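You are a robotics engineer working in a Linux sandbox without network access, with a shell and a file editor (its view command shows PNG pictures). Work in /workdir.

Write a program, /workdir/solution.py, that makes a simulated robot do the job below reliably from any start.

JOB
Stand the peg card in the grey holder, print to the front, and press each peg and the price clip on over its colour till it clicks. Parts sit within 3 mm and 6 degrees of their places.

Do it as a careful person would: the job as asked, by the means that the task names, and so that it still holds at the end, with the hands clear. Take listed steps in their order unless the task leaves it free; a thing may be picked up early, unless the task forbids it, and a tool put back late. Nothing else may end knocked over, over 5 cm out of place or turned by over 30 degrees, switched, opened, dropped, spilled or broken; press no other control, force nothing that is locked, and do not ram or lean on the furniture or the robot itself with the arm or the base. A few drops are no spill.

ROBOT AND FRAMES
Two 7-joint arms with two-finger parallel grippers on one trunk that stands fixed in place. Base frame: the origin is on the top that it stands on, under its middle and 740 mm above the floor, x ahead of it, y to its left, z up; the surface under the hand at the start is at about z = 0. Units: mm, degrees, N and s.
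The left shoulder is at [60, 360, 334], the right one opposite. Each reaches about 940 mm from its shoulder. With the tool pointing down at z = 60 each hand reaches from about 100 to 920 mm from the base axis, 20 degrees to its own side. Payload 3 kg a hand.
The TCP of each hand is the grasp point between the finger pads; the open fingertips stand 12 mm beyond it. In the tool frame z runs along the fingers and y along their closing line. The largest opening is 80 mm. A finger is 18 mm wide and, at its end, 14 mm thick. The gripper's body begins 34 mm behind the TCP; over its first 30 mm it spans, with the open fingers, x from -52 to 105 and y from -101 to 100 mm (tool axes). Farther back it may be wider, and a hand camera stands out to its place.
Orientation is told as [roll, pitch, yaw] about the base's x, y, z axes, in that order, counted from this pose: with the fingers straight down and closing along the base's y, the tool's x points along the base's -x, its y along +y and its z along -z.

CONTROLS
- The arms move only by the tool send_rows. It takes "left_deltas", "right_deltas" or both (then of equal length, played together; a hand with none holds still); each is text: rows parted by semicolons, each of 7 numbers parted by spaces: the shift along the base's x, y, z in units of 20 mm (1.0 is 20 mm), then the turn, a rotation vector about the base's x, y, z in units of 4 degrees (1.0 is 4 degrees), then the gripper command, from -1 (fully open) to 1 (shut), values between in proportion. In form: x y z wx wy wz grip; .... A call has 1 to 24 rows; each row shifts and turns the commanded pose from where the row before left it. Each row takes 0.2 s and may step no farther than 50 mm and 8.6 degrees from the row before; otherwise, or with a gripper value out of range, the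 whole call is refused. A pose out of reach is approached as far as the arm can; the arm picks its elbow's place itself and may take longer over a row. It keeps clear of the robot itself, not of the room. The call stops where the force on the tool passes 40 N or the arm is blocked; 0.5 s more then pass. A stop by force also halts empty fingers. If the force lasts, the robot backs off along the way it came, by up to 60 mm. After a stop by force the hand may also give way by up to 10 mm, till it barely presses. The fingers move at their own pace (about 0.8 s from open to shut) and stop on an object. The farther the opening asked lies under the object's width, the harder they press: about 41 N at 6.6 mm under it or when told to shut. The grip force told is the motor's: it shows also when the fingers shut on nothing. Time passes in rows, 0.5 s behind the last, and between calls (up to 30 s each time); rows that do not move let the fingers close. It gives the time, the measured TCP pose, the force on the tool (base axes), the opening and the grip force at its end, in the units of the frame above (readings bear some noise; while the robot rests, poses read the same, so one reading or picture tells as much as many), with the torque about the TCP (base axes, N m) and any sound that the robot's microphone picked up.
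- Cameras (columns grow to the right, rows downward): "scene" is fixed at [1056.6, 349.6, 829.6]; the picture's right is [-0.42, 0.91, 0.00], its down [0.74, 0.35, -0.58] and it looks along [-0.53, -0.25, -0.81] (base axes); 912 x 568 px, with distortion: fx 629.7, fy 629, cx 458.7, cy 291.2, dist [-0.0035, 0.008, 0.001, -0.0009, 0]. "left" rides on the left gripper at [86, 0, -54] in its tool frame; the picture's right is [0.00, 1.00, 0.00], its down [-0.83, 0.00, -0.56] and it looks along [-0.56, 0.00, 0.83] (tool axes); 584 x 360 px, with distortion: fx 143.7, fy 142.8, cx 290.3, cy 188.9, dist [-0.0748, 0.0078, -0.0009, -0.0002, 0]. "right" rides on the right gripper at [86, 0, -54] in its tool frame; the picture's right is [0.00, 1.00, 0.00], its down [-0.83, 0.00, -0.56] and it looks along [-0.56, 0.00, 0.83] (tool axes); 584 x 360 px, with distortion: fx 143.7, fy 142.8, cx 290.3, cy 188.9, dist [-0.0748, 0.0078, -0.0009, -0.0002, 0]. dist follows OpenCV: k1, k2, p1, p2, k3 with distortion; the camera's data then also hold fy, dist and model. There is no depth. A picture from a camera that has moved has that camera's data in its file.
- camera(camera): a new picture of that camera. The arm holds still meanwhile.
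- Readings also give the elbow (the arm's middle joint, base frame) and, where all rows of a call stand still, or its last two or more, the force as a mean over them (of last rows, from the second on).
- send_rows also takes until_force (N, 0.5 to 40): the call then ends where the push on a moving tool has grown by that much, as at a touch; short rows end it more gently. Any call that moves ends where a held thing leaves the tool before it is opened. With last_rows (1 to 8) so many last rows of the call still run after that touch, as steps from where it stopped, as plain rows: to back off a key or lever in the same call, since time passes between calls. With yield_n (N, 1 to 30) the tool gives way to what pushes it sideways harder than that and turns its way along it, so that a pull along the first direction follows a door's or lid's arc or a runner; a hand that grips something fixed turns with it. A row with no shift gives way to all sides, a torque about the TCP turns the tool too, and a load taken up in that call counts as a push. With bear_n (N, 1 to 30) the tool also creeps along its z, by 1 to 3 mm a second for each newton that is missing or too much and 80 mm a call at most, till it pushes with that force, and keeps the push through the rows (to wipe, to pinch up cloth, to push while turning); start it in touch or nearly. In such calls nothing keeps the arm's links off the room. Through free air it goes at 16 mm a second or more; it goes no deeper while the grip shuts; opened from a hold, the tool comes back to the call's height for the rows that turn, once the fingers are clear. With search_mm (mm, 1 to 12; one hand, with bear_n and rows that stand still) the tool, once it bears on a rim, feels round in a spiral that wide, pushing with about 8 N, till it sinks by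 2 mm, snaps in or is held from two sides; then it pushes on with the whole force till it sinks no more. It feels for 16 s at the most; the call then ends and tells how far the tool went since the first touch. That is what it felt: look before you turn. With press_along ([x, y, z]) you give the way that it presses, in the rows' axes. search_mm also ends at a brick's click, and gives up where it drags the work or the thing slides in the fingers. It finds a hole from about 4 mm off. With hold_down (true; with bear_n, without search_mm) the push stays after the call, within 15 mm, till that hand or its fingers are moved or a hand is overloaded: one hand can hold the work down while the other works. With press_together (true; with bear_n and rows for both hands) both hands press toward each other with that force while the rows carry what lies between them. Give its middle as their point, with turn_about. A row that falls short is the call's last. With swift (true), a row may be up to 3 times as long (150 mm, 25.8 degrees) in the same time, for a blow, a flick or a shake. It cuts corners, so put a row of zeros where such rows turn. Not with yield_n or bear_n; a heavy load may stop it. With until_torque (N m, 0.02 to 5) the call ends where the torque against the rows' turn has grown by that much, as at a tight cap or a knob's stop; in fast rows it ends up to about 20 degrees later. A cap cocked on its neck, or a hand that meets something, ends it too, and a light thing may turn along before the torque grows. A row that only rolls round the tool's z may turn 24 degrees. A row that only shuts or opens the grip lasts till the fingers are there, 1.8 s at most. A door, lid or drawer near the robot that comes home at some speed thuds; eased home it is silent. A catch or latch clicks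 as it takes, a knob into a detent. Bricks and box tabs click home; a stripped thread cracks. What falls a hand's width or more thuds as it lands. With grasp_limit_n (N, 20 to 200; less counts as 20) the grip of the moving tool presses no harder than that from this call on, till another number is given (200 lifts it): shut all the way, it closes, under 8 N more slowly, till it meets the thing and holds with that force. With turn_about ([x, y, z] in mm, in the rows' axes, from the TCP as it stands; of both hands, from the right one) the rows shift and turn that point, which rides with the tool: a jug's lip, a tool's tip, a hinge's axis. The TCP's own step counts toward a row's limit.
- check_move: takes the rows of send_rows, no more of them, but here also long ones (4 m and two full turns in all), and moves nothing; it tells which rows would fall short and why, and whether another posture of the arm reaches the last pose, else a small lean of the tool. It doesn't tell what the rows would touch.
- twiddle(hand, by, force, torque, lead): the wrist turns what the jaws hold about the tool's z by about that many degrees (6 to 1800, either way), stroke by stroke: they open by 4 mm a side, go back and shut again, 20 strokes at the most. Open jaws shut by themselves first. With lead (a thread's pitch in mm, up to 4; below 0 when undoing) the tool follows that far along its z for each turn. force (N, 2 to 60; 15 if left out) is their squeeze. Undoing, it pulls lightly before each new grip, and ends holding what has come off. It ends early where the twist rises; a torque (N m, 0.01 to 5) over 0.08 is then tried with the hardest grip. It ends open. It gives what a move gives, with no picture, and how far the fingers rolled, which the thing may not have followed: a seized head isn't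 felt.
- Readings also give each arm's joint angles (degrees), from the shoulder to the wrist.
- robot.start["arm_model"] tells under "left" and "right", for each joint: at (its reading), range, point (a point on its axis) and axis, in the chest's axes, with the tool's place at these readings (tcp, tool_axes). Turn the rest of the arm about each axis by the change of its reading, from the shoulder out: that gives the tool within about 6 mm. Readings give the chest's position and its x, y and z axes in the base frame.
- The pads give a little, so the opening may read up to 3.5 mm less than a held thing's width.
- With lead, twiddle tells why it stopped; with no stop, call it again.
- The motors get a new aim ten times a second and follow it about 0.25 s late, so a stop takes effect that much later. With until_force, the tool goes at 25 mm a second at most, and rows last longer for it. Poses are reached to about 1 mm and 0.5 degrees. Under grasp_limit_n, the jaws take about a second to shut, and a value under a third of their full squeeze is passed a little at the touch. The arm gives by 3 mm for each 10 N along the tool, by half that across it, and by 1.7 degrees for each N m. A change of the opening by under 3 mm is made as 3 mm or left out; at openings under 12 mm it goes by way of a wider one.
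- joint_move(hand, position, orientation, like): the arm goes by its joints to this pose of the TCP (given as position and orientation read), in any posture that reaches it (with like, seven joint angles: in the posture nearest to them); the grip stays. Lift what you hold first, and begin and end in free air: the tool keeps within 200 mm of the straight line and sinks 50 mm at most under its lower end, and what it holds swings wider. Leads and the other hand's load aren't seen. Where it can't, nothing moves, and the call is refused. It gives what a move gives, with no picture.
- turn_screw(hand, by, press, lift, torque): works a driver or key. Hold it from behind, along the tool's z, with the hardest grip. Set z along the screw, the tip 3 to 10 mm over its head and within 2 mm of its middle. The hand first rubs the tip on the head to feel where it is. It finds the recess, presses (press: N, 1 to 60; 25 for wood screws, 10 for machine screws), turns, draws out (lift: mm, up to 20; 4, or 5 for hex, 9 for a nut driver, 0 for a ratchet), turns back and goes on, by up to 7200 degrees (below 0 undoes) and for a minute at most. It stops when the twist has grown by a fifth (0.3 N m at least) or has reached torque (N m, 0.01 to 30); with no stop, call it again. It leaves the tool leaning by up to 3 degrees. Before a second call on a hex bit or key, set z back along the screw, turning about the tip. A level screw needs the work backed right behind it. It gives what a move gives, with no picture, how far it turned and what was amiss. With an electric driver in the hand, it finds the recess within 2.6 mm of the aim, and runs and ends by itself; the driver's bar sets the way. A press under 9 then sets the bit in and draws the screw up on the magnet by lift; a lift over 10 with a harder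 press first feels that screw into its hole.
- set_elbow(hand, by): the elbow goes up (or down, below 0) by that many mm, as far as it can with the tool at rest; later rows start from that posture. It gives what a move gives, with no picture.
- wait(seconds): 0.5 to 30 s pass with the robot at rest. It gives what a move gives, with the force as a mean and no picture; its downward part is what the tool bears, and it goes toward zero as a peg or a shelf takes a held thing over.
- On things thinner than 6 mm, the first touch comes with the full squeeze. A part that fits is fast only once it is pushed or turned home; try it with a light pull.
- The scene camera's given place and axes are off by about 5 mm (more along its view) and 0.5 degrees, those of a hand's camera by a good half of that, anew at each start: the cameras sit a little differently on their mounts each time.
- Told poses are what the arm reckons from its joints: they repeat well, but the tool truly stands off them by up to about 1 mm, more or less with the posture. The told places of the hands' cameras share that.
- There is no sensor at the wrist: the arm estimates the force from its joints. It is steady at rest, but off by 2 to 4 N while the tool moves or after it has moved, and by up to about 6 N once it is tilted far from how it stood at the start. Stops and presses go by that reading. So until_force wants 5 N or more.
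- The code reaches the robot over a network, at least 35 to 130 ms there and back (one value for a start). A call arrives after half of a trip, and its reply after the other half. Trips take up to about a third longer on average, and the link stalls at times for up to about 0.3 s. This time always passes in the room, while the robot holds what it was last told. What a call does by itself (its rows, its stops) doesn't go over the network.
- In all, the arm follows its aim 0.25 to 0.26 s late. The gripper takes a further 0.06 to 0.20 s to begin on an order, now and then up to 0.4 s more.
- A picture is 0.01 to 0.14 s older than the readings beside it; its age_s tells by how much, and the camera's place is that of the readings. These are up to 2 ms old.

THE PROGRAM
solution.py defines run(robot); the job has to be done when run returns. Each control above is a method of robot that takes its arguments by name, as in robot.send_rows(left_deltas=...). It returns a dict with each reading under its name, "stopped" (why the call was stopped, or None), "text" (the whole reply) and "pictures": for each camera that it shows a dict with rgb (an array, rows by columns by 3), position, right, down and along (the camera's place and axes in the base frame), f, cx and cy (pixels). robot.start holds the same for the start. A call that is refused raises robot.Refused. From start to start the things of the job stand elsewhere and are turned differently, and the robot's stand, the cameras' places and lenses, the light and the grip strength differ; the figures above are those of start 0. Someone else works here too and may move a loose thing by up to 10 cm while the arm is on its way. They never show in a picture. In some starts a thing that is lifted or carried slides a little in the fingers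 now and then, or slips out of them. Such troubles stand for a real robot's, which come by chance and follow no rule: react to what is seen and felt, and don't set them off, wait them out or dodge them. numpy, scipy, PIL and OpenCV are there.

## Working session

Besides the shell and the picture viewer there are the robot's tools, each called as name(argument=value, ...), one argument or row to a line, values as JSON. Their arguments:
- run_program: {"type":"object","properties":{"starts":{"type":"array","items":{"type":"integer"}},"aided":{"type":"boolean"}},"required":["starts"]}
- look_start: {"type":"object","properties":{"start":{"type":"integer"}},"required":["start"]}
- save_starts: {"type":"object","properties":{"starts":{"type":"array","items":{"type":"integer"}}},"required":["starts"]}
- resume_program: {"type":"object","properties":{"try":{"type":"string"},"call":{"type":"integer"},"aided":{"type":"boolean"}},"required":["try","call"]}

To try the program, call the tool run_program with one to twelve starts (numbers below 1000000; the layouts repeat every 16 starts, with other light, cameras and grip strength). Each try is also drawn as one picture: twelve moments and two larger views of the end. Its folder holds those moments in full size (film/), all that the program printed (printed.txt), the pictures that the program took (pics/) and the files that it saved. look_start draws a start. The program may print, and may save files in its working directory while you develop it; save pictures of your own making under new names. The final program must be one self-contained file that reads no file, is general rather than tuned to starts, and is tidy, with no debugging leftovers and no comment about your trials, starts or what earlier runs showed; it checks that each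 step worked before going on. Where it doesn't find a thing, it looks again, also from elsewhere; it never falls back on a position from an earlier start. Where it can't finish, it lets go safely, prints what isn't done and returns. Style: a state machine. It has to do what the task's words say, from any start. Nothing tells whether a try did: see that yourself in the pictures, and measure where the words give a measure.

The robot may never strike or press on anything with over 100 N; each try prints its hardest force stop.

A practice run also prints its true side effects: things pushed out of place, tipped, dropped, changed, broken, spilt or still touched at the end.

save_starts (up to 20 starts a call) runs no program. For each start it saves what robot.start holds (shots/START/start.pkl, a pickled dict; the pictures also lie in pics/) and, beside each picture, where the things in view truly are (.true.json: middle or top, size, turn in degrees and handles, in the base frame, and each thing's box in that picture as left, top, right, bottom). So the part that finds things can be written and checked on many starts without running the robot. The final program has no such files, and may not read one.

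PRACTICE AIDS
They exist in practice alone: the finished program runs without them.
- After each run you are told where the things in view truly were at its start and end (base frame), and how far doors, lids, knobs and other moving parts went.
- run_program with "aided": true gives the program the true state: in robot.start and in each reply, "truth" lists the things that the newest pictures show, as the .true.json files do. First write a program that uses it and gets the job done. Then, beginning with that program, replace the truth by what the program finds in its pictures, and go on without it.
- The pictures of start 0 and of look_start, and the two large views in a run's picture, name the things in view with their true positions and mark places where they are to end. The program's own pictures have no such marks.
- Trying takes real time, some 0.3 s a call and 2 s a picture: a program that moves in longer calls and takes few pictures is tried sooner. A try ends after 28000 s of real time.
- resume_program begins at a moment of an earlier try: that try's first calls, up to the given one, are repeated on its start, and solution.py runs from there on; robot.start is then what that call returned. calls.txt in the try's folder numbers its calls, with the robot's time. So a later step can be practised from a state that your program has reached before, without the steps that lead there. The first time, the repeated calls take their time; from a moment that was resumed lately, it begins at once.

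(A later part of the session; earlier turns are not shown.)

```bash
cd /workdir && cat src/45_scene.py src/50_arm.py
```

```text
WIDE_SEARCH = (20, 14, 10, 6, 4, 3, 2.5, 2.5)
WELL_SEEN = .62         # share of a thing's edges that must be found


def colour_votes(pictures, colour, points):
    """The mean vote of the pictures for a colour, over the last but one axis of points."""
    votes = voters = 0
    for picture in pictures:
        pixels = picture.project(points)
        shown = picture.shows(pixels)
        votes = votes + (shown * picture.read(picture.colours[colour], pixels)).sum(-1)
        voters = voters + shown.sum(-1)
    return votes / np.maximum(voters, 1)


def gap_between(a, b):
    """The least distance from the points of one thing to the box round another."""
    points, (low, high) = apply(inverse(b.T) @ a.T, a.shape.cloud), b.shape.bounds.T
    return np.linalg.norm(points - np.clip(points, low, high), axis=1).min()


def new_part(colour, T):
    return Thing('price clip' if colour == CLIP_COLOUR else f'{colour} peg', part_shape(colour), T, colour)


class Scene:
    """What is known of the things on the table."""

    def __init__(self):
        self.holder = self.card = self.rest = self.leaflet = None
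        self.bar_colours = []
        self.rails = []
        self.waiting = []       # parts that are not on the card
        self.mounted = {}       # parts on the card, by their bar

    def things(self, *but):
        known = [self.holder, self.card, self.rest, self.leaflet,
                 *self.rails, *self.waiting, *self.mounted.values()]
        return [thing for thing in known if thing and thing not in but]

    def to_front(self, T):
        """The pose, turned half round if that makes it face the way the holder does."""
        return T @ pose(yaw=180 * (T[:3, 0] @ self.holder.T[:3, 0] < 0))

    @property
    def card_seat(self):
        return self.holder.T @ shift(z=HOLDER_FLOOR)

    def seats(self, bar):
        """A peg may sit either way round; the clip shows its price to the front."""
        turns = (0,) if self.bar_colours[bar] == CLIP_COLOUR else (0, 180)
        return [self.seat(bar) @ pose(yaw=turn) for turn in turns]

    def seat(self, bar):
        return self.card.T @ shift(BAR_PLACES[bar], 0, CARD_EDGE - slot_depth(self.bar_colours[bar]))

    def find_holder_and_card(self, pictures):
        plan = Plan(pictures)
        holders = plan.search(HOLDER_PROBES, range(-90, 90, 3), .35)
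        cards = plan.search(CARD_PROBES, range(0, 360, 3), .2)
        if not (holders and cards):
            raise Trouble('the holder or the card is not in sight')
        holder, T = Thing('holder', holder_shape(), holders[0]), cards[0] @ shift(z=REST_FLOOR)
        for _ in range(2):
            bars = apply(T, [[(x, -1.5, z) for z in (65, 80, 95)] for x in BAR_PLACES[:-1]])
            votes = np.array([colour_votes(pictures, colour, bars) for colour in PEG_COLOURS])
            colours = [PEG_COLOURS[i] for i in votes.argmax(0)] + [CLIP_COLOUR]
            card = Thing('card', card_shape(colours), T)
            seen = fit(pictures, {holder: ON_TABLE, card: ON_TABLE}, (), WIDE_SEARCH, calibrate=True)
            T = card.T
        if min(seen.values()) < WELL_SEEN:
            raise Trouble('the holder or the card is not seen clearly')
        self.holder, self.card, self.bar_colours = holder, card, colours
        holder.T = holder.T @ pose(yaw=180 * (holder.T[:3, 0] @ T[:3, 0] < 0))
        self.rest = Thing('card rest', rest_shape(), T @ shift(z=-REST_FLOOR))

    def place_standing_card(self, pictures):
        """Gives the share of the card that is seen standing in the holder."""
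        seen = fit(pictures, {self.holder: NEARLY_KNOWN, self.card: (2, 1, 1, 1, .3, .5)},
                   self.things(), WIDE_SEARCH[2:], calibrate=len(pictures) > 2)
        for bar, part in self.mounted.items():
            part.T = self.seat(bar)
        return seen[self.card]

    def find_leaflet(self, plan):
        front = round(yaw_of(self.holder.T))
        behind = (plan.cells - self.holder.T[:2, 3]) @ self.holder.T[:2, 1] > 30
        guesses = plan.search(LEAFLET_PROBES, range(front - 39, front + 40, 3), .1, 3, 40, ~behind)
        if guesses:
            self.leaflet = Thing('leaflet', leaflet_shape(), guesses[0])
            best_fit(plan.pictures, self.leaflet, guesses, ON_TABLE, self.things(), (30, 30) + WIDE_SEARCH)

    def find_waiting_parts(self, plan):
        self.rails, self.waiting = [], []
        barred = plan.near(self.rest, 20) | plan.near(self.card, 20)
        for T in plan.search(RAIL_PROBES, range(-90, 90, 3), .4, 4, 60, barred):
            self.try_rail(plan.pictures, 220, [T], PEG_COLOURS)
        for T in plan.search(CLIP_PROBES, range(-90, 90, 15), .3, 2, 40, barred):
            self.try_rail(plan.pictures, 60, [T @ pose(yaw=yaw) for yaw in range(0, 180, 30)], [CLIP_COLOUR])

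    def try_rail(self, pictures, length, guesses, colours):
        """Keep the guess at a rail that the pictures bear out best, with the parts on it."""
        best, best_score = None, 0
        for T in guesses:
            rail = Thing('rail', rail_shape(length), T)
            fit(pictures, {rail: ON_TABLE}, self.things(), WIDE_SEARCH)
            rail.T = self.to_front(rail.T)
            if any(gap_between(rail, other) == 0 for other in self.rails):
                continue
            parts = self.parts_on(rail, pictures, colours)
            seen = fit(pictures, dict.fromkeys([rail] + parts, NEARLY_KNOWN), self.things(), (4, 3, 2))
            parts = [part for part in parts if seen[part] > .5]
            score = sum(seen[thing] for thing in [rail] + parts)
            if seen[rail] > WELL_SEEN and score > best_score:
                best, best_score = (rail, parts), score
        if best:
            self.rails.append(best[0])
            self.waiting += best[1]

    @staticmethod
    def parts_on(rail, pictures, colours):
        xs = np.arange(*rail.shape.bounds[0] + (5, -5))
        scores = []
        for colour in colours:
            half, _, top = part_shape(colour).bounds[:, 1]
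            inside, beside = (
                colour_votes(pictures, colour, apply(rail.T, [
                    [(x + dx, 0, RAIL_FLOOR + top - dz) for dx in offsets for dz in (5, 15, 25)] for x in xs]))
                for offsets in (spread(half - 2, 3), spread(half + 10, 2)))
            scores.append(inside - .3 * beside)
        scores, parts = np.array(scores), []
        while scores.max() > .35:
            colour, at = np.unravel_index(scores.argmax(), scores.shape)
            parts.append(new_part(colours[colour], rail.T @ shift(xs[at], 0, RAIL_FLOOR)))
            scores[:, np.abs(xs - xs[at]) < 26] = 0
        return parts


# ---------------------------------------------------------------- arms

ROW_SHIFT, ROW_TURN, CALL_ROWS = 44.0, 7.8, 24
ARM_GIVE = 0.3          # mm for each N along the tool
WRIST = (88.0, 0.0, 207.0)      # the forearm's end in the wrist's frame
WRIST_RANGE = (200.0, 708.0)    # its distance from the shoulder
ROLL_RANGE = 160.0


class Trouble(Exception):
    """A step did not go as planned."""


def step_between(A, B):
    """The shift and the rotation vector, in the base's axes, that lead from A to B."""
    return B[:3, 3] - A[:3, 3], to_twist(B @ inverse(A))[3:]


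def stepped(T, move, turn):
    return from_twist(np.r_[T[:3, 3] + move, turn]) @ shift(*-T[:3, 3]) @ T


def line(A, B, step=ROW_SHIFT):
    """The poses after A on the straight way to B."""
    move, turn = step_between(A, B)
    count = int(max(np.linalg.norm(move) / step, np.linalg.norm(turn) / ROW_TURN)) + 1
    return [stepped(A, part * move, part * turn) for part in np.arange(1, count + 1) / count]


def at_height(T, z):
    return shift(z=z - T[2, 3]) @ T


class Arm:
    """One arm with its hand and camera. Both arms share the newest readings."""

    def __init__(self, robot, name, readings):
        self.robot, self.name, self.readings = robot, name, readings
        self.shoulder = np.add(readings['chest position'], readings['arm_model'][name]['point'][1])
        self.side = np.sign(self.shoulder[1])
        self.asked_opening = self.opening
        self.mount = np.zeros(6)
        self.heard = ''
        self.held = None
        self.strain = np.zeros(6)       # by how much the commanded pose leads the hand

    def reading(self, key):
        return self.readings[f'{self.name}_{key}']

    @property
    def T(self):
        return pose(self.reading('position'), *self.reading('orientation')[::-1])

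    @property
    def opening(self):
        return self.reading('gripper_width')

    @property
    def force(self):
        return np.array(self.reading('ft_force'))

    def to_polar(self, T):
        """Bearing and range from the shoulder, height, the wrist's roll, and two leans."""
        x, y, _ = T[:3, 3] - self.shoulder
        bearing = np.degrees(np.arctan2(y, x))
        yaw = np.degrees(np.arctan2(T[1, 0] - T[0, 1], T[0, 0] + T[1, 1]))
        lean = to_twist(pose(yaw=-yaw) @ T)[3:5]
        return np.r_[bearing, np.hypot(x, y), T[2, 3], wrap(yaw - bearing + 45 * self.side), lean]

    def from_polar(self, bearing, radius, z, roll, *lean):
        return (pose((*self.shoulder[:2], z), bearing) @ pose((radius, 0, 0), roll - 45 * self.side)
                @ from_twist(np.r_[0, 0, 0, lean, 0]))

    def swing(self, A, B):
        """The poses after A on an arc round the shoulder to B, within the wrist's range."""
        a, b = self.to_polar(A), self.to_polar(B)
        bearing, radius, z, roll, *lean = b - a
        length = np.linalg.norm([np.radians(bearing) * max(a[1], b[1]), radius, z])
        turn = abs(bearing + roll) + np.linalg.norm(lean)
        count = int(max(length / ROW_SHIFT, turn / ROW_TURN)) + 1
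        return [self.from_polar(*q) for q in np.linspace(a, b, count + 1)[1:]]

    def roll_to(self, T):
        return abs(self.to_polar(T)[3] - self.to_polar(self.T)[3])

    def wrist_frame(self, T):
        """The hand's frame, rolled till its x points toward the shoulder."""
        x, y, _ = apply(inverse(T), self.shoulder)
        return T @ pose(yaw=np.degrees(np.arctan2(y, x)))

    def spans(self, T):
        """Whether the arm's lengths and the wrist's roll allow this pose."""
        stretch = np.linalg.norm(apply(self.wrist_frame(T), WRIST) - self.shoulder)
        return WRIST_RANGE[0] < stretch < WRIST_RANGE[1] and abs(self.to_polar(T)[3]) < ROLL_RANGE

    def rows(self, poses):
        """The rows that lead from the first pose through the others, as a named argument."""
        grip = np.clip(1 - self.asked_opening / 40, -1, 1)
        steps = [step_between(A, B) for A, B in zip(poses, poses[1:])]
        text = '; '.join(' '.join(f'{v:.5f}' for v in (*move / 20, *turn / 4, grip)) for move, turn in steps)
        return {f'{self.name}_deltas': text}

    def can_follow(self, legs):
        """Ask the robot whether the legs, each a list of poses, are in reach one after another."""
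        for stride in itertools.count(1):
            poses = [T for leg in legs for T in leg[::-stride][::-1]]
            if len(poses) <= CALL_ROWS:
                break
        try:
            return 'fall short' not in self.robot.check_move(**self.rows([self.T] + poses))['text']
        except self.robot.Refused:
            return False

    def follow(self, poses, **options):
        """Move through the poses. Gives why the move was stopped, or None."""
        poses, self.heard = [self.T] + poses, ''
        for i in range(0, len(poses) - 1, CALL_ROWS):
            reply = self.robot.send_rows(**self.rows(poses[i:i + CALL_ROWS + 1]), **options)
            self.readings.update(reply)
            self.heard += str(reply.get('heard') or '')
            if reply['stopped']:
                return reply['stopped']
        return None

    def travel(self, poses):
        stopped = self.follow(poses)
        if stopped or distance(self.T, poses[-1]) > 12:
            raise Trouble(f'the {self.name} hand did not arrive: {stopped or "out of reach"}')

    def move(self, goal, step=ROW_SHIFT, **options):
        return self.follow(line(self.T, goal, step), **options)

    def settle(self, goal, within=.8):
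        """Make a short move in free air, and correct it if the hand is not quite there."""
        for _ in range(2):
            move, turn = step_between(self.T, goal)
            if max(np.linalg.norm(move), np.linalg.norm(turn)) > within and self.move(goal, 8):
                raise Trouble(f'the {self.name} hand was stopped')

    def push(self, goal):
        """Move a few mm against a load, under which the arm gives way."""
        stopped = self.move(goal, 3)
        self.strain = (self.strain + np.concatenate(step_between(self.T, goal))) * (not stopped)
        return stopped

    def relax(self):
        """Take the load off that pushing has built up, and stay in place."""
        self.move(stepped(self.T, *-self.strain.reshape(2, 3)), 4)
        self.strain = np.zeros(6)

    def set_opening(self, width):
        self.asked_opening = width
        self.move(self.T)

    def look(self):
        data = self.robot.camera(camera=self.name)['pictures'][self.name]
        return Picture(data, self.mount, self.T, self.opening)
```

```bash
cd /workdir && cat src/60_planner.py
```

```text
# ---------------------------------------------------------------- planning the moves

TRAVEL_GAP, WORK_GAP = 14.0, 1.5    # kept from all things in free travel, and close to the work
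SHOULDER_ROOM = 300.0               # a raised hand stays this far from the other arm's shoulder
HOVER = 32.0
WRIST_BOX = np.array([((0, 145), (-85, 85), (152, 270))])


def raised(T, height):
    return shift(z=height) @ T


def clearance(poses, boxes, things):
    """The least gap, up to 30 mm, from the boxes at these poses to the things and the table."""
    cloud = np.vstack([np.empty((0, 3))] + [apply(thing.T, thing.shape.cloud) for thing in things])
    corners = np.array([corner for box in boxes for corner in itertools.product(*box)])
    least = 30.0
    for T in poses:
        placed = apply(T, corners)
        low, high = placed.min(0), placed.max(0)
        near = cloud[cloud[:, 2] > low[2] - least]
        near = apply(inverse(T), near[((near > low - least) & (near < high + least)).all(1)])[:, None]
        gaps = np.linalg.norm(near - np.clip(near, boxes[..., 0], boxes[..., 1]), axis=2)
        least = min(low[2], gaps.min(initial=least))
    return least


@dataclass
class Grasp:
    """A way to hold a thing: T is the hand's pose in the thing's frame."""
    thing: Thing
    T: np.ndarray
    width: float
    opening: float
    cost: float = 0.0

    @property
    def hand(self):
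        return self.thing.T @ self.T


def card_grasps(card):
    return [Grasp(card, pose((0, 0, 88), turn, lean), 3.0, 36.0, abs(lean))
            for turn in (0, 180) for lean in (0, 8)]


def head_grasps(part):
    """Grasps from above: by the broad sides, or else by the very top of the other two."""
    half_length, half_width, top = part.shape.bounds[:, 1]
    grasps = []
    for turn, lean in itertools.product((0, 180), (0, 10, -10, 18, -18, 25, -25, 32)):
        cost = abs(lean) + 4 * (lean < 0)
        grasps += [Grasp(part, pose((0, 0, top - 8), turn, lean), 2 * half_width, 2 * half_width + 16, cost),
                   Grasp(part, pose((0, 0, top + 3.5), turn + 90, lean), 2 * half_length, 2 * half_length + 12,
                         cost + 70)]
    return grasps


def waist_grasps(part):
    _, half_width, top = part.shape.bounds[:, 1]
    return [Grasp(part, pose((0, 0, top - 25), turn), 2 * half_width, 2 * half_width + 16) for turn in (0, 180)]


class Planner:
    """Finds and follows ways for the hands that keep clear of the things in the scene."""

    def __init__(self, scene):
        self.scene = scene

    def gap(self, arm, poses, opening, ignore=()):
        """The least gap on a way, for the hand, the wrist behind it, and what it holds."""
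        held = arm.held
        things = self.scene.things(held and held.thing, *ignore)
        poses = poses[:1] + [T for A, B in zip(poses, poses[1:]) for T in line(A, B, 9)]
        bodies = [(poses, hand_boxes(opening)), (map(arm.wrist_frame, poses), WRIST_BOX)]
        if held:
            bodies.append(([T @ inverse(held.T) for T in poses], held.thing.shape.bounds[None]))
        return min(clearance(*body, things) for body in bodies)

    def gates(self, arm, T, z, opening):
        """Poses at height z that the hand can rise to from T in a straight line."""
        away = (T[:3, 3] - arm.shoulder * (1, -1, 1)) * (1, 1, 0)
        missing = SHOULDER_ROOM - np.linalg.norm(away)
        gates = [at_height(T, z)]
        if missing > 0:
            ways = [apply(pose(yaw=turn), unit(away)) * missing * (1 + abs(turn) / 140)
                    for turn in np.array([-35, 0, -70, 35, 70]) * arm.side]
            gates = [shift(*way) @ gates[0] for way in ways] + gates
        least = min(5.0, self.gap(arm, [T], opening)) - .5
        return [gate for gate in gates if arm.spans(gate) and self.gap(arm, [T, gate], opening) > least]

    def routes(self, arm, goal, opening):
        """Ways to the goal, the lowest first: up, round the shoulder, and down."""
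        start = arm.T
        for z in max(start[2, 3], goal[2, 3]) + np.array([0, 25, 50, 80, 120, 170, 230]):
            for up, down in itertools.product(self.gates(arm, start, z, opening)[:2],
                                              self.gates(arm, goal, z, opening)[:2]):
                arc = arm.swing(up, down)
                if all(map(arm.spans, arc)) and self.gap(arm, [up] + arc, opening) > TRAVEL_GAP:
                    yield line(start, up, 36), arc, line(down, goal, 30)

    def way(self, arm, goal, opening=None, beyond=()):
        """The poses of a route that the robot says it can follow, and go on from; or None."""
        for legs in itertools.islice(self.routes(arm, goal, opening or arm.opening), 2):
            if arm.can_follow([*legs, *([T] for T in beyond)]):
                return [T for leg in legs for T in leg + leg[-1:] * (len(leg) > 1)]
        return None

    def go(self, arm, goals):
        """Travel to the first of the goals that can be reached, and give it."""
        for goal in filter(arm.spans, goals):
            poses = self.way(arm, goal)
            if poses:
                arm.travel(poses)
                return goal
        raise Trouble(f'the {arm.name} hand has no free way')

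    def view(self, arm, T):
        """Take a picture from this pose, or from one near it that is in reach."""
        bearing, radius, z, roll, *lean = arm.to_polar(T)
        roll = np.clip(roll, 10 - ROLL_RANGE, ROLL_RANGE - 10)
        self.go(arm, [arm.from_polar(bearing + aside * arm.side, np.clip(radius, 300, 740), z + up, roll, *lean)
                      for up in (0, 50) for aside in (0, 10, -10)])
        return arm.look()
```

```bash
cd /workdir && cat src/70_job.py; cat dev/tap.py dev/build.sh
```

```text
# ---------------------------------------------------------------- the job

SURVEY_VIEWS = ((280, 150, 0), (400, 190, 90), (620, 150, 90), (730, 130, 180))     # ahead, to the front, yaw
SURVEY_HEIGHT = 310.0
PLACE_ERROR, TURN_ERROR = 2.5, 5.0
HARDEST_PRESS = 29.0
HALF_ON = 11.0          # this far short of its seat a part already stays upright
MOST_TROUBLES = 5       # in a row, with no step done between them


def misplacement(T, place):
    """How far a pose is off its place, as a share of what is accepted."""
    twist = to_twist(inverse(place) @ T)
    return max(np.linalg.norm(twist[:3]) / PLACE_ERROR, np.linalg.norm(twist[3:]) / TURN_ERROR)


class Job:
    """The state machine. Each state does one step, checks it, and gives the next state."""

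    def __init__(self, robot):
        readings = dict(robot.start)
        self.robot = robot
        self.arms = [Arm(robot, name, readings) for name in ('left', 'right')]
        self.arm = self.front_arm = self.back_arm = None
        self.scene = Scene()
        self.planner = Planner(self.scene)
        self.card_stands = False
        self.clicked = set()
        self.bar = None
        self.troubles = 0

    def run(self):
        state = self.begin
        while state:
            note('STATE', state.__name__, self.bar)
            try:
                state = state()
            except (Trouble, self.robot.Refused) as trouble:
                print(f'{state.__name__}: {trouble}')
                note('TROUBLE', trouble)
                self.troubles += 1
                state = self.recover if self.troubles <= MOST_TROUBLES else None

    # ------------------------------------------------------------ states

    def begin(self):
        """The arm on the side that the print faces does most of the work."""
        hands = {arm.name: (arm.T, arm.opening) for arm in self.arms}
        pictures = [Picture(data, np.zeros(6), *hands.get(name, ()))
                    for name, data in self.robot.start['pictures'].items()]
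        cards = Plan(pictures).search(CARD_PROBES, range(0, 360, 4), -1)
        self.front_arm, self.back_arm = sorted(self.arms, key=lambda arm: arm.side * cards[0][1, 1])
        self.arm = self.front_arm
        for arm in self.arms:
            if arm.T[2, 3] < SURVEY_HEIGHT:
                arm.move(at_height(arm.T, SURVEY_HEIGHT))
        return self.survey

    def survey(self):
        scene, side = self.scene, self.front_arm.side
        if not self.card_stands:
            self.arm = self.front_arm
        self.make_room(self.arm)
        pictures = [self.planner.view(self.arm, pose((x + 15 * self.troubles, side * y, SURVEY_HEIGHT), -side * yaw))
                    for x, y, yaw in SURVEY_VIEWS]
        if self.card_stands:
            scene.place_standing_card(pictures)
        else:
            scene.find_holder_and_card(pictures)
        plan = Plan(pictures)
        scene.find_leaflet(plan)
        scene.find_waiting_parts(plan)
        fit(pictures, dict.fromkeys([scene.holder, scene.card, *scene.rails, *scene.waiting], NEARLY_KNOWN),
            scene.things(), (2, 2), calibrate=True)
        note('survey', self.arm.mount, [(p.name, p.T[:2, 3].round(1).tolist()) for p in scene.things()])
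        return self.take_part if self.card_stands else self.take_card

    def take_card(self):
        """A hand sees a card that it holds only edge on, so one carries while the other watches."""
        scene = self.scene
        self.planner.go(self.front_arm, [scene.holder.T @ pose((x, -205, 230), 90, -25) for x in (0, 50, -50)])
        grasp = self.approach(card_grasps(scene.card), HOVER + 20, [self.back_arm])
        before = scene.card.T
        seen = fit([self.front_arm.look()], {scene.card: NEARLY_KNOWN}, scene.things())
        note('rest', *seen.values(), to_twist(inverse(before) @ scene.card.T))
        if seen[scene.card] < WELL_SEEN or distance(before, scene.card.T) > 4:
            raise Trouble('the card is not where it was')
        self.grip(grasp, 30)
        return self.stand_card

    def stand_card(self):
        arm, scene = self.arm, self.scene
        self.planner.go(arm, [raised(scene.card_seat @ arm.held.T, 45)])
        for _ in range(5):
            miss = self.watch_card(30)
            if miss[0] < .6 and miss[1] < 1.5 and miss[2] < 3:
                break
            arm.move(raised(scene.card_seat @ arm.held.T, 30), 8)
        for height in (12, -1.5):
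            arm.move(raised(scene.card_seat @ arm.held.T, height), 3, until_force=7)
            if self.watch_card(max(height, 0))[2] > 3:
                raise Trouble('the card does not go into the holder')
        self.release(HOVER + 20)
        return self.check_card

    def check_card(self):
        scene = self.scene
        self.arm = self.front_arm
        self.make_room(self.arm)
        seen = scene.place_standing_card(self.front_views())
        note('card', seen, to_twist(inverse(scene.card_seat) @ scene.card.T))
        if seen < WELL_SEEN or misplacement(scene.card.T, scene.card_seat) > 1:
            raise Trouble('the card does not stand in the holder')
        self.card_stands, self.troubles = True, 0
        return self.take_part

    def take_part(self):
        scene = self.scene
        bare = [bar for bar in range(len(BAR_PLACES)) if bar not in scene.mounted]
        if not bare:
            return self.inspect
        self.bar = bare[0]
        parts = [part for part in scene.waiting if part.colour == scene.bar_colours[self.bar]]
        if not parts:
            raise Trouble(f'no {scene.bar_colours[self.bar]} part is in sight')
        grasp = self.approach([grasp for part in parts for grasp in head_grasps(part)], HOVER, self.arms)
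        if grasp is None:
            return self.survey
        part, before = grasp.thing, grasp.thing.T
        seen = fit([self.arm.look()], {part: (4, 4, 0, 0, 0, 1)}, scene.things())
        note('hover', part.name, round(seen[part], 2), to_twist(inverse(before) @ part.T), to_twist(grasp.T))
        if seen[part] < WELL_SEEN or distance(before, part.T) > 4:
            raise Trouble(f'the {part.name} is not where it was')
        self.grip(grasp, HOVER)
        return self.put_on

    def put_on(self):
        arm, scene, held = self.arm, self.scene, self.arm.held
        part = held.thing
        above = slot_depth(part.colour) + 13
        seats = sorted(scene.seats(self.bar),
                       key=lambda seat: 30 * self.shortfall(arm, seat, held) + arm.roll_to(seat @ held.T))
        goal = self.planner.go(arm, [raised(seat @ held.T, above + 12) for seat in seats])
        seat = raised(goal, -above - 12) @ inverse(held.T)
        part.T = before = arm.T @ inverse(held.T)
        along = abs(held.T[0, 1]) > .5
        self.robot.camera(camera='scene')
        seen = fit([arm.look()], {part: (0, 2, 2, 3, 0, 0) if along else (2, .5, 2, 0, 3, 0)}, scene.things())
        note('inhand', round(seen[part], 2), to_twist(inverse(before @ held.T) @ part.T @ held.T))
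        if seen[part] < .5:
            raise Trouble(f'the {part.name} is not seen in the hand')
        home = seat @ held.T
        arm.settle(raised(home, above))
        arm.move(raised(home, 19), 5, until_force=7)
        if arm.T[2, 3] > home[2, 3] + 26:
            raise Trouble(f'the {part.name} does not slide on')
        self.press(home, self.shortfall(arm, seat, held))
        self.release(HOVER)
        scene.waiting.remove(part)
        scene.mounted[self.bar] = part
        return self.take_part if self.bar in self.clicked else self.press_home

    def press_home(self):
        """Take a part that sits on the card lower down, by its broad sides, and press it on."""
        arm, part = self.arm, self.scene.mounted[self.bar]
        grasp = self.approach(waist_grasps(part), HOVER + 18, [arm])
        self.grip(grasp, 0)
        seat = min(self.scene.seats(self.bar), key=lambda seat: misplacement(part.T, seat))
        self.press(seat @ grasp.T)
        self.release(HOVER + 18)
        return self.take_part

    def inspect(self):
        scene = self.scene
        pictures = self.front_views()
        scene.place_standing_card(pictures)
        seen = fit(pictures, dict.fromkeys(scene.mounted.values(), (3, .5, 3, .5, 3, .5)), scene.things(), (4, 3, 2, 2))
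        for bar, part in scene.mounted.items():
            note('final', bar, bar in self.clicked, round(seen[part], 2), to_twist(inverse(scene.seat(bar) @ shift(z=34)) @ part.T @ shift(z=34)))
        return None

    def recover(self):
        arm = self.arm
        self.robot.camera(camera='scene')
        if arm.held and abs(arm.opening - arm.held.width) < 2:
            arm.move(raised(arm.T, 40), 15)
            return self.stand_card if arm.held.thing is self.scene.card else self.put_on
        arm.held = None
        arm.set_opening(36)
        arm.move(raised(arm.T, 40), 15)
        return self.survey

    # ------------------------------------------------------------ steps that several states share

    def make_room(self, arm, target=None):
        """Park the other arm: ahead of its shoulder, or turned away from a target at its foot."""
        other, = (each for each in self.arms if each is not arm)
        bearing = 0
        if other is self.front_arm:
            bearing = other.side * max(other.side * other.to_polar(other.T)[0], 60)
            if target is not None and other.to_polar(target)[1] < SHOULDER_ROOM + 30:
                bearing = np.clip(other.to_polar(target)[0] + 180 * other.side, -150, 150)
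        park = other.from_polar(bearing, 400, 470, 45 * other.side, 0, 0)
        if distance(other.T, park) > 50:
            if other.T[2, 3] < 400:
                self.planner.go(other, [other.from_polar(0, 400, 470, 45 * other.side, 0, 0)])
            other.travel(other.swing(other.T, park))

    def approach(self, grasps, hover, arms):
        """Bring a hand over the best grasp and give that; give None if the other hand takes over."""
        options = [(grasp.cost + arm.roll_to(grasp.hand) / 60 + 25 * (arm is not self.arm)
                    + 10 * (arm is not self.front_arm), arm, grasp)
                   for arm in arms for grasp in grasps if arm.spans(grasp.hand)]
        for _, arm, grasp in sorted(options, key=lambda option: option[0]):
            above = raised(grasp.hand, hover)
            if (self.planner.gap(arm, [above, grasp.hand], grasp.opening, [grasp.thing]) < WORK_GAP + 1
                    or not self.can_deliver(arm, grasp)):
                continue
            if len(arms) > 1:
                self.make_room(arm, grasp.hand)
            poses = self.planner.way(arm, above, max(grasp.opening, arm.opening), [grasp.hand])
            if poses:
                taking_over, self.arm = len(arms) > 1 and arm is not self.arm, arm
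                if taking_over:
                    return None
                arm.asked_opening = grasp.opening
                arm.travel(poses)
                return grasp
        raise Trouble(f'the {grasps[0].thing.name} is out of reach')

    def can_deliver(self, arm, grasp):
        if grasp.thing is self.scene.card:
            return arm.spans(self.scene.card_seat @ grasp.T)
        return any(self.shortfall(arm, seat, grasp) <= HALF_ON for seat in self.scene.seats(self.bar))

    def shortfall(self, arm, seat, grasp):
        """How far short of its seat a part must be let go, for the hand to keep clear."""
        for height, lowest in ((0, -3), (HALF_ON, HALF_ON)):
            T = raised(seat @ grasp.T, lowest)
            if arm.spans(T) and clearance([T], hand_boxes(grasp.opening), self.scene.things(grasp.thing)) > WORK_GAP:
                return height
        return np.inf

    def watch_card(self, height):
        """Measure how the card lies in the hand. Gives how far its feet are off a place over the seat."""
        arm, scene, pictures = self.arm, self.scene, [self.front_arm.look()]
        card = scene.card
        card.T = arm.T @ inverse(arm.held.T)
        fit(pictures, {scene.holder: NEARLY_KNOWN}, scene.things(), (3, 2, 2))
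        guesses = [arm.T @ pose((x, 0, 0), 0, pitch) @ inverse(arm.held.T)
                   for pitch in (0, 7, -7, 14, -14) for x in (0, 10, -10)]
        seen = best_fit(pictures, card, guesses, (10, 1, 10, .3, 8, .5), scene.things(), WIDE_SEARCH[1:], .8)
        if seen < WELL_SEEN:
            raise Trouble('the card is not seen in the hand')
        arm.held.T = inverse(card.T) @ arm.T
        feet = np.array([(-150, 0, 0), (150, 0, 0)])
        miss = apply(inverse(raised(scene.card_seat, height)) @ card.T, feet) - feet
        note('watch', round(seen, 2), miss.ravel(), to_twist(arm.held.T))
        return np.abs(miss).max(0)

    def grip(self, grasp, lift):
        arm, name = self.arm, grasp.thing.name
        arm.settle(at_height(grasp.hand, arm.T[2, 3] - 8), 1.5)
        if arm.move(grasp.hand, 6, until_force=9):
            raise Trouble(f'the fingers met something over the {name}')
        arm.settle(grasp.hand, 1.2)
        arm.set_opening(0)
        if not grasp.width - 2 < arm.opening < grasp.width + 2:
            raise Trouble(f'the fingers missed the {name}')
        error = (inverse(grasp.hand) @ arm.T)[:3, 3]
        grasp.T = grasp.T @ shift(error[0], 0, error[2])
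        arm.held = grasp
        stopped = lift and arm.move(raised(grasp.hand, lift), 10)
        if stopped or abs(arm.opening - grasp.width) > 2:
            raise Trouble(f'the {name} did not come up: {stopped}')

    def press(self, home, short=0):
        """Push straight down, step by step, till the part clicks or is that far short of home."""
        arm = self.arm
        unloaded, heard = min(arm.force[2], 3), ''
        for _ in range(25):
            height = arm.T[2, 3] - home[2, 3]
            if height < (short + .7 if short else -3) or arm.force[2] - unloaded > HARDEST_PRESS:
                break
            last = 'snap' in heard
            stopped = arm.push(raised(home, max(height - (2 if last else 3.5), short - 1 if short else -5)))
            heard += arm.heard
            if stopped or last:
                break
        note('press', heard, round(arm.T[2, 3] - home[2, 3], 1), round(arm.force[2] - unloaded))
        arm.relax()
        if 'snap' in heard:
            self.clicked.add(self.bar)
            self.troubles = 0

    def release(self, rise):
        arm, held = self.arm, self.arm.held
        held.thing.T, arm.held = arm.T @ inverse(held.T), None
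        arm.set_opening(held.opening)
        arm.move(raised(arm.T, rise), 16)

    def front_views(self):
        return [self.planner.view(self.arm, self.scene.holder.T @ pose((x, -60, 200), 90)) for x in (-75, 75)]


def run(robot):
    Job(robot).run()


# ======== dev logging ========
import pickle as _pk, time as _tm, traceback as _tb
class _Tap:
    def __init__(s, robot):
        s._r = robot; s.Refused = robot.Refused; s.start = {k: v for k, v in robot.start.items() if k != 'truth'}
        s.log = [('start', {}, s._strip(robot.start))]; s.n = 0
    def _strip(s, r):
        r = dict(r)
        if r.get('pictures'):
            r['pictures'] = {c: {**p, 'rgb': cv2.imencode('.png', p['rgb'])[1].tobytes()} for c, p in r['pictures'].items()}
        return r
    def __getattr__(s, name):
        f = getattr(s._r, name)
        def call(**k):
            try: r = f(**k)
            except s.Refused as e:
                s.log.append((name, k, {'refused': str(e)})); note('REFUSED', name, str(e)[:200]); raise
            s.log.append((name, k, s._strip(r))); s.n += 1
            if name == 'check_move': note('  #%d check' % s.n, r['text'][:140].replace('\n', ' '))
            elif name == 'camera': note('  #%d camera' % s.n, k['camera'])
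            else:
                for h in ('left', 'right'):
                    if h + '_deltas' in k or k.get('hand') == h:
                        note('  #%d t%.0f' % (s.n, r['time_s']), h[0], r[h + '_position'], r[h + '_orientation'], 'F', r[h + '_ft_force'], 'w', r[h + '_gripper_width'], r[h + '_gripper_force'], {a: b for a, b in k.items() if 'deltas' not in a} or '', r.get('heard') or '', (r['stopped'] or '')[:110])
            s.truth = r.get('truth')
            return {k: v for k, v in r.items() if k != 'truth'}
        return call
_notes = []
def note(*a):
    with np.printoptions(precision=2, suppress=True, linewidth=250):
        _notes.append(' '.join(str(x) for x in a))
_run = run
def run(robot):
    t = _Tap(robot)
    try: _run(t)
    except Exception:
        note(_tb.format_exc()); raise
    finally:
        _pk.dump(t.log, open('calls.pkl', 'wb')); open('notes.txt', 'w').write('\n'.join(_notes) + '\n')
#!/bin/bash
# build.sh final | dev [extra files]
cd /workdir
if [ "$1" = final ]; then cat src/[1-9]*.py > solution.py
else shift; cat src/[1-9]*.py "$@" dev/tap.py > solution.py; fi
python -m py_compile solution.py && wc -l solution.py; rm -rf __pycache__
```

```bash
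cd /workdir && cat dev/lib.py dev/rep.py; ls runs | tail -30
```

```text
import glob,pickle,sys,time,os,json
_src=''.join(open(f).read() for f in sorted(glob.glob('/workdir/src/[1-9]*.py')))
open('/workdir/dev/all.py','w').write(_src)
def note(*a):
    if os.environ.get('V'): print(*a)
exec(compile(_src,'/workdir/dev/all.py','exec'))
np.set_printoptions(suppress=True,precision=2,linewidth=200)
def calls(run):
    if not os.path.isdir(run): run='/workdir/runs/'+run
    L=pickle.load(open(run+'/calls.pkl','rb'))
    for n,k,r in L:
        for p in (r.get('pictures') or {}).values(): p['rgb']=cv2.imdecode(np.frombuffer(p['rgb'],np.uint8),1)
    return L
def pictures(L,start=False):
    M={}; out=[]; R={}
    for i,(n,k,r) in enumerate(L):
        R.update(r)
        if n=='start' and not start: continue
        for c,p in (r.get('pictures') or {}).items():
            m=M.setdefault(c,np.zeros(6))
            P=Picture(p,m) if c=='scene' else Picture(p,m,pose(R[c+'_position'],*R[c+'_orientation'][::-1]),R[c+'_gripper_width'])
            P.cam=c; P.call=i; P.truth=r.get('truth'); out.append(P)
    return out
def truths(L):
    T={}
    for n,k,r in L:
        for t in r.get('truth') or []: T[(t['name'],tuple(t['centre']))]=t
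    return list(T.values())
def survey_run(s): return '/workdir/runs/%03d_start%d'%(7+s//8,s)
def overlay(P,things,k=2,crop=None,others=None,reach=2):
    im=cv2.resize(np.ascontiguousarray(P.rgb[...,::-1]).clip(0,255).astype(np.uint8),None,fx=k,fy=k,interpolation=cv2.INTER_CUBIC)
    for t in things:
        f=P.edges(t,others or things,reach)
        if f is None: continue
        for p,o,w in zip(P.project(f[0]),f[2],f[4]):
            cv2.circle(im,tuple(np.round(((p+.5)*k-.5)*16).astype(int).tolist()),16,(255,0,255) if abs(o)<1 and w>0 else (0,0,0),-1,cv2.LINE_AA,4)
    if crop is not None: im=im[crop[1]*k:crop[3]*k,crop[0]*k:crop[2]*k]
    return im
def tile(ims,cols,out='/workdir/dev/c1.png'):
    H=max(i.shape[0] for i in ims); W=max(i.shape[1] for i in ims)
    ims=[cv2.copyMakeBorder(i,0,H-i.shape[0],0,W-i.shape[1],0) for i in ims]
    while len(ims)%cols: ims.append(np.zeros_like(ims[0]))
    cv2.imwrite(out,np.vstack([np.hstack(ims[i:i+cols]) for i in range(0,len(ims),cols)]))
def err(t,tr,name,per=180,off=np.eye(4)):
    T=t.T@off
    c=min([q for q in tr if name in q['name']],key=lambda q:np.hypot(*(T[:2,3]-q['centre'][:2])))
    d=apply(inverse(pose(c['centre'],c['yaw'])),T[:3,3]); return np.r_[d[:2],wrap(yaw_of(T)-c['yaw'],per)].round(1)
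"""rep.py RUNPREFIX : summary per try"""
from lib import *
import re
for run in sorted(glob.glob('/workdir/runs/%s*'%sys.argv[1]),key=lambda r:int(r.split('start')[1])):
    N=open(run+'/notes.txt').read().split('\n')
    F=np.array([[float(v) for v in re.findall(r'-?\d+\.\d*',l)] for l in N if l.startswith('final')][-13:])
    print(run[14:],'calls',sum(l.startswith('  #') for l in N),'surveys',sum(l.startswith('survey') for l in N),'clicked',sum('True' in l for l in [l for l in N if l.startswith('final')][-13:]),
      ('sup %.2f worst %s'%(F[:,0].min(),np.abs(F[:,1:]).max(0).round(1))) if len(F) else '')
    for i,l in enumerate(N):
        if l.startswith(('TROUBLE','Traceback','REFUSED')): print('    ',[m for m in N[:i] if m.startswith('  #')][-1].split()[0],l[:150])
        if l.startswith('inhand'):
            v=np.array([float(v) for v in re.findall(r'-?\d+\.\d*',l)])
            if np.abs(v[1:7]).max()>4 or v[0]<.8: print('    ',[m for m in N[:i] if m.startswith('  #')][-1].split()[0],l[:150])
006_start7
006_start8
007_start0
007_start1
007_start2
007_start3
007_start4
007_start5
007_start6
007_start7
008_start10
008_start11
008_start12
008_start13
008_start14
008_start15
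008_start8
008_start9
009_start11
009_start3
010_start3
011_start11
012_start11
013_start11
014_start0
014_start1
014_start2
014_start3
014_start4
014_start5
```

```bash
cd /workdir && for s in 1 3 5; do echo == $s; grep -v '^  #' runs/014_start$s/notes.txt | cut -c1-230 | head -32; done; echo; head -20 runs/014_start2/notes.txt | cut -c1-200; grep card runs/014_start[04]/notes.txt | grep -v survey
```

```text
== 1
STATE begin None
STATE survey None
survey [ 0.46  0.57 -0.36  0.2  -0.03  0.28] [('holder', [500.5, -49.3]), ('card', [526.9, 59.4]), ('card rest', [527.1, 59.2]), ('leaflet', [564.5, 143.3]), ('rail', [198.4, -178.6]), ('rail', [716.3, -192.8]), ('rail', [827.2, 3
STATE take_card None
rest 0.9616613418530351 [ 0.11 -1.26 -0.    0.   -0.   -0.09]
STATE stand_card None
watch 0.93 [-1.5   1.02 15.34 -1.5  -0.66 14.68] [ 0.15  0.4  88.29 -0.03 -0.13  0.05]
watch 0.93 [-0.62 -1.05  0.13 -0.62 -0.59 -0.86] [-0.12  0.51 88.27  0.14 -0.19  0.18]
watch 0.93 [ 0.45  0.02 -0.27  0.44  1.71  1.05] [ 0.01  0.67 88.11  0.02 -0.05  0.11]
watch 0.92 [ 0.68  2.12 -0.48  0.68  0.38  0.63] [-0.04  0.58 88.23 -0.21 -0.09  0.07]
watch 0.93 [-1.11 -1.72  0.25 -1.11 -2.04 -0.72] [ 0.62  1.23 88.34 -0.15 -0.19  0.15]
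watch 0.91 [ 0.72 -0.55  5.77  0.71  1.41  7.65] [-0.03  0.56 88.19 -0.25  0.16  0.16]
TROUBLE the card does not go into the holder
STATE recover None
STATE stand_card None
watch 0.93 [-0.69  0.91 14.34 -0.7  -1.13 14.83] [ 0.22  0.55 88.43  0.01  0.19  0.11]
watch 0.93 [ 0.08  1.78  0.85  0.07  0.17 -0.13] [-0.17  0.33 88.14 -0.34  0.11  0.18]
watch 0.93 [ 0.88  0.5  -0.11  0.87 -0.77 -0.56] [-0.03  0.54 88.64 -0.09  0.11  0.18]
watch 0.93 [-1.09 -1.24 -1.05 -1.1   1.06  0.34] [-0.    0.79 88.45 -0.23  0.17  0.3 ]
watch 0.92 [ 0.25  0.45  0.49  0.25 -0.2   0.95] [-0.16  0.45 88.38 -0.26  0.29  0.11]
watch 0.9 [-0.24 -0.69  0.32 -0.24  0.83 -0.79] [-0.05  0.67 88.04 -0.19  0.09  0.15]
watch 0.91 [ 0.27 -3.67  0.13  0.21  2.21  1.2 ] [-0.03  0.74 87.73 -0.43  0.2   0.24]
STATE check_card None
card 0.9745331069609507 [ 0.24 -5.48  0.49  0.22 -0.07  2.12]
TROUBLE the card does not stand in the holder
STATE recover None
STATE survey None
TROUBLE the holder or the card is not seen clearly
STATE recover None
STATE survey None
TROUBLE the holder or the card is not seen clearly
STATE recover None
== 3
STATE begin None
STATE survey None
survey [ 0.26 -2.62  1.39  0.32 -0.33  0.18] [('holder', [550.4, -99.4]), ('card', [466.6, -1.4]), ('card rest', [466.7, -1.4]), ('leaflet', [547.8, 188.8]), ('rail', [391.8, -200.4]), ('rail', [756.3, -193.6]), ('rail', [812.0, -
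STATE take_card None
rest 0.9617834394904459 [ 0.05  0.26  0.    0.    0.   -0.02]
STATE stand_card None
watch 0.95 [ 0.09 -0.48 15.8   0.09 -0.06 14.93] [ 0.86 -0.15 87.04  0.15 -0.16 -0.08]
watch 0.94 [ 0.2  -0.93  0.35  0.2  -0.67 -0.35] [ 0.9  -0.3  87.3   0.38 -0.13 -0.01]
watch 0.91 [-0.5  -0.98 -0.57 -0.5  -0.69 -0.7 ] [ 0.61 -0.2  87.34  0.12 -0.12  0.05]
watch 0.9 [ 0.88 -7.91 -0.06  0.77  0.07  1.06] [ 0.73  0.01 87.1   0.1   0.01  0.04]
STATE check_card None
card 0.9744897959183674 [-0.81 -9.25  0.27  0.21  0.03  0.39]
TROUBLE the card does not stand in the holder
STATE recover None
STATE survey None
survey [-0.3  -1.94  0.3   0.37 -0.26  0.16] [('holder', [550.4, -99.5]), ('card', [550.2, -100.0]), ('card rest', [550.2, -99.8]), ('leaflet', [548.1, 188.2]), ('rail', [391.6, -200.8]), ('rail', [756.8, -193.7]), ('rail', [476.2
STATE take_card None
rest 0.9728813559322034 [ 0.14 -0.44 -0.    0.   -0.    0.11]
STATE stand_card None
watch 0.95 [ 0.84 -1.72 14.48  0.84 -1.38 14.7 ] [-0.24  0.11 88.91 -0.17  0.04 -0.15]
watch 0.94 [-0.28  0.22 -0.5  -0.28  0.14 -1.13] [ 0.27  0.42 88.72  0.01  0.08 -0.08]
watch 0.93 [-0.16 -2.03  0.28 -0.17 -0.03  0.14] [-0.01  0.59 88.99 -0.1  -0.03 -0.11]
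watch 0.92 [ 0.15 -6.18  1.34  0.07  0.78  1.91] [ 0.03  0.38 88.67 -0.19  0.01 -0.21]
STATE check_card None
card 0.9669421487603306 [-1.36 -7.43  1.48  0.11  0.06  2.88]
TROUBLE the card does not stand in the holder
STATE recover None
STATE survey None
survey [ 0.15 -1.88  0.61  0.38 -0.3   0.24] [('holder', [549.9, -99.3]), ('card', [549.8, -99.7]), ('card rest', [549.8, -99.5]), ('leaflet', [548.5, 188.2]), ('rail', [391.2, -200.4]), ('rail', [756.6, -193.8]), ('rail', [476.1,
STATE take_card None
rest 0.9728813559322034 [ 0.11 -0.43 -0.    0.   -0.    0.08]
STATE stand_card None
== 5
STATE begin None
STATE survey None
survey [ 0.14 -0.69 -0.03  0.26 -0.06 -0.07] [('holder', [501.0, -50.0]), ('card', [578.0, 28.8]), ('card rest', [578.0, 28.8]), ('leaflet', [540.3, 109.1]), ('rail', [696.4, -257.3]), ('rail', [293.6, -230.7]), ('rail', [733.4, -
STATE take_card None
rest 0.9617834394904459 [-0.07 -0.39  0.    0.   -0.   -0.  ]
STATE stand_card None
watch 0.94 [-0.44 -0.86 16.09 -0.44  0.   15.46] [-0.32  0.65 88.52  0.06 -0.12  0.14]
watch 0.92 [-0.5  -0.77 -0.07 -0.51  1.19 -0.42] [-0.29  0.88 88.44  0.1  -0.07  0.19]
watch 0.91 [ 0.18 -0.19  0.09  0.18 -0.2  -0.17] [-0.21  0.94 88.14  0.05 -0.05  0.22]
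watch 0.91 [ 0.44 -3.47 -0.53  0.41 -0.21  1.65] [-0.2   1.04 87.84 -0.18  0.32 -0.29]
STATE check_card None
card 0.9744897959183674 [ 0.26 -5.89  0.31  0.08 -0.08  2.1 ]
TROUBLE the card does not stand in the holder
STATE recover None
STATE survey None
TROUBLE the holder or the card is not seen clearly
STATE recover None
STATE survey None
TROUBLE the holder or the card is not seen clearly
STATE recover None
STATE survey None
TROUBLE the holder or the card is not seen clearly
STATE recover None
STATE survey None
TROUBLE the holder or the card is not seen clearly
STATE recover None
STATE survey None
TROUBLE the holder or the card is not seen clearly

STATE begin None
  #1 t2 l [677.6, 12.3, 310.3] [0.0, 0.0, 0.0] F [1.2, 0.9, -0.7] w 80.1 0.1   
STATE survey None
TROUBLE the left hand has no free way
STATE recover None
  #2 camera scene
  #3 t3 r [351.8, -416.5, 351.4] [0.0, 0.1, 0.1] F [-0.2, 0.2, 0.1] w 35.9 0.1   
  #4 t4 r [351.7, -416.8, 391.4] [0.0, 0.0, 0.1] F [0.0, -1.2, -1.7] w 35.9 0.0   
STATE survey None
TROUBLE the left hand has no free way
STATE recover None
  #5 camera scene
  #6 t5 r [351.7, -416.9, 391.0] [0.0, 0.1, 0.1] F [-0.2, -1.1, -1.6] w 35.9 0.0   
  #7 t6 r [351.5, -417.0, 430.8] [0.0, 0.0, 0.1] F [0.3, 0.9, -2.3] w 35.9 0.1   
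STATE survey None
TROUBLE the left hand has no free way
STATE recover None
  #8 camera scene
  #9 t7 r [351.5, -417.0, 430.6] [0.0, 0.1, 0.1] F [0.2, 0.8, -2.0] w 35.9 0.1   
  #10 t8 r [351.2, -417.2, 470.8] [0.0, 0.0, 0.1] F [-0.2, 1.1, 0.3] w 35.9 0.0   
runs/014_start0/notes.txt:STATE take_card None
runs/014_start0/notes.txt:STATE stand_card None
runs/014_start0/notes.txt:STATE check_card None
runs/014_start0/notes.txt:card 0.9728813559322034 [-0.38  0.21  0.51  0.12  0.05  0.25]
runs/014_start4/notes.txt:STATE take_card None
runs/014_start4/notes.txt:STATE stand_card None
runs/014_start4/notes.txt:STATE check_card None
runs/014_start4/notes.txt:card 0.9728813559322034 [0.47 0.23 0.32 0.02 0.03 0.17]
```

```bash
cd /workdir && tail -50 runs/014_start0/notes.txt | cut -c1-260
```

```text
  #436 t508 l [665.0, 150.3, 309.6] [-0.2, -0.2, -90.2] F [0.6, 1.6, -0.8] w 36.4 0.1   
  #437 camera left
  #438 check every row is in reach
  #439 t512 l [764.5, 133.2, 310.0] [-0.1, -0.1, -180.0] F [-0.2, 0.9, -1.6] w 36.4 0.1   
  #440 camera left
survey [-2.2  -1.59  2.52  0.06 -0.13 -0.01] [('holder', [499.2, 42.0]), ('card', [498.5, 49.1]), ('card rest', [465.6, -30.2]), ('leaflet', [491.3, -132.1]), ('rail', [773.3, 197.4]), ('rail', [219.6, 227.7]), ('rail', [310.7, 115.1]), ('blue peg', [273.7, 22
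STATE take_part 10
TROUBLE the left hand has no free way
STATE recover 10
  #441 camera scene
  #442 t516 l [764.5, 133.3, 310.1] [-0.1, -0.1, -179.9] F [-0.3, 1.0, -1.6] w 36.4 0.0   
  #443 t517 l [764.4, 133.4, 350.9] [0.0, -0.1, -179.9] F [0.9, 0.1, -2.2] w 36.4 0.0   
STATE survey 10
  #444 check every row is in reach
  #445 t523 l [356.2, 143.9, 350.0] [0.0, 0.1, -7.4] F [0.9, -0.8, -1.6] w 36.4 0.0   
  #446 t524 l [339.9, 149.8, 309.3] [-0.1, 0.1, 0.1] F [0.4, 0.2, 0.1] w 36.4 0.0   
  #447 camera left
  #448 check every row is in reach
  #449 t528 l [460.2, 190.4, 310.4] [0.1, 0.0, -90.1] F [0.8, -0.6, -1.3] w 36.4 0.0   
  #450 camera left
  #451 check every row is in reach
  #452 t530 l [680.0, 149.2, 309.3] [0.1, 0.1, -90.1] F [0.5, 0.3, -0.6] w 36.4 0.0   
  #453 camera left
  #454 check every row is in reach
  #455 t534 l [765.5, 138.2, 309.6] [0.0, -0.2, -179.6] F [1.0, -0.7, -1.6] w 36.4 0.1   
  #456 camera left
survey [-1.72 -2.13  2.4  -0.06 -0.19  0.05] [('holder', [499.1, 41.8]), ('card', [498.5, 49.3]), ('card rest', [465.6, -30.2]), ('leaflet', [491.0, -132.4]), ('rail', [773.4, 197.0]), ('rail', [220.0, 228.1]), ('rail', [310.9, 115.3]), ('blue peg', [273.7, 22
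STATE take_part 10
TROUBLE the left hand has no free way
STATE recover 10
  #457 camera scene
  #458 t538 l [765.4, 138.2, 309.7] [0.0, -0.2, -179.5] F [1.0, -0.6, -1.5] w 36.4 0.0   
  #459 t539 l [765.8, 138.1, 350.0] [0.0, -0.2, -179.5] F [1.0, 0.2, 1.4] w 36.4 0.1   
STATE survey 10
  #460 check every row is in reach
  #461 t545 l [370.6, 144.8, 350.2] [-0.2, 0.1, -7.6] F [1.1, -1.4, -0.2] w 36.4 0.1   
  #462 t546 l [354.6, 150.5, 310.4] [-0.2, 0.2, -0.2] F [0.1, -0.2, -0.5] w 36.4 0.0   
  #463 camera left
  #464 check every row is in reach
  #465 t550 l [475.3, 189.5, 310.1] [0.1, -0.1, -89.9] F [0.3, -1.8, 0.4] w 36.4 0.1   
  #466 camera left
  #467 check every row is in reach
  #468 t552 l [695.4, 149.8, 309.8] [0.1, 0.0, -89.9] F [0.0, 1.6, -1.3] w 36.4 0.2   
  #469 camera left
  #470 check every row is in reach
  #471 t556 l [766.9, 141.5, 309.4] [0.1, 0.0, 179.7] F [0.5, 0.5, -1.7] w 36.4 0.1   
  #472 camera left
survey [-1.98 -1.69  2.37  0.01 -0.17 -0.02] [('holder', [499.3, 41.6]), ('card', [498.2, 49.3]), ('card rest', [465.6, -30.2]), ('leaflet', [491.1, -132.4]), ('rail', [773.2, 197.2]), ('rail', [219.4, 227.8]), ('rail', [310.7, 115.0]), ('blue peg', [273.5, 22
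STATE take_part 10
TROUBLE the left hand has no free way
```

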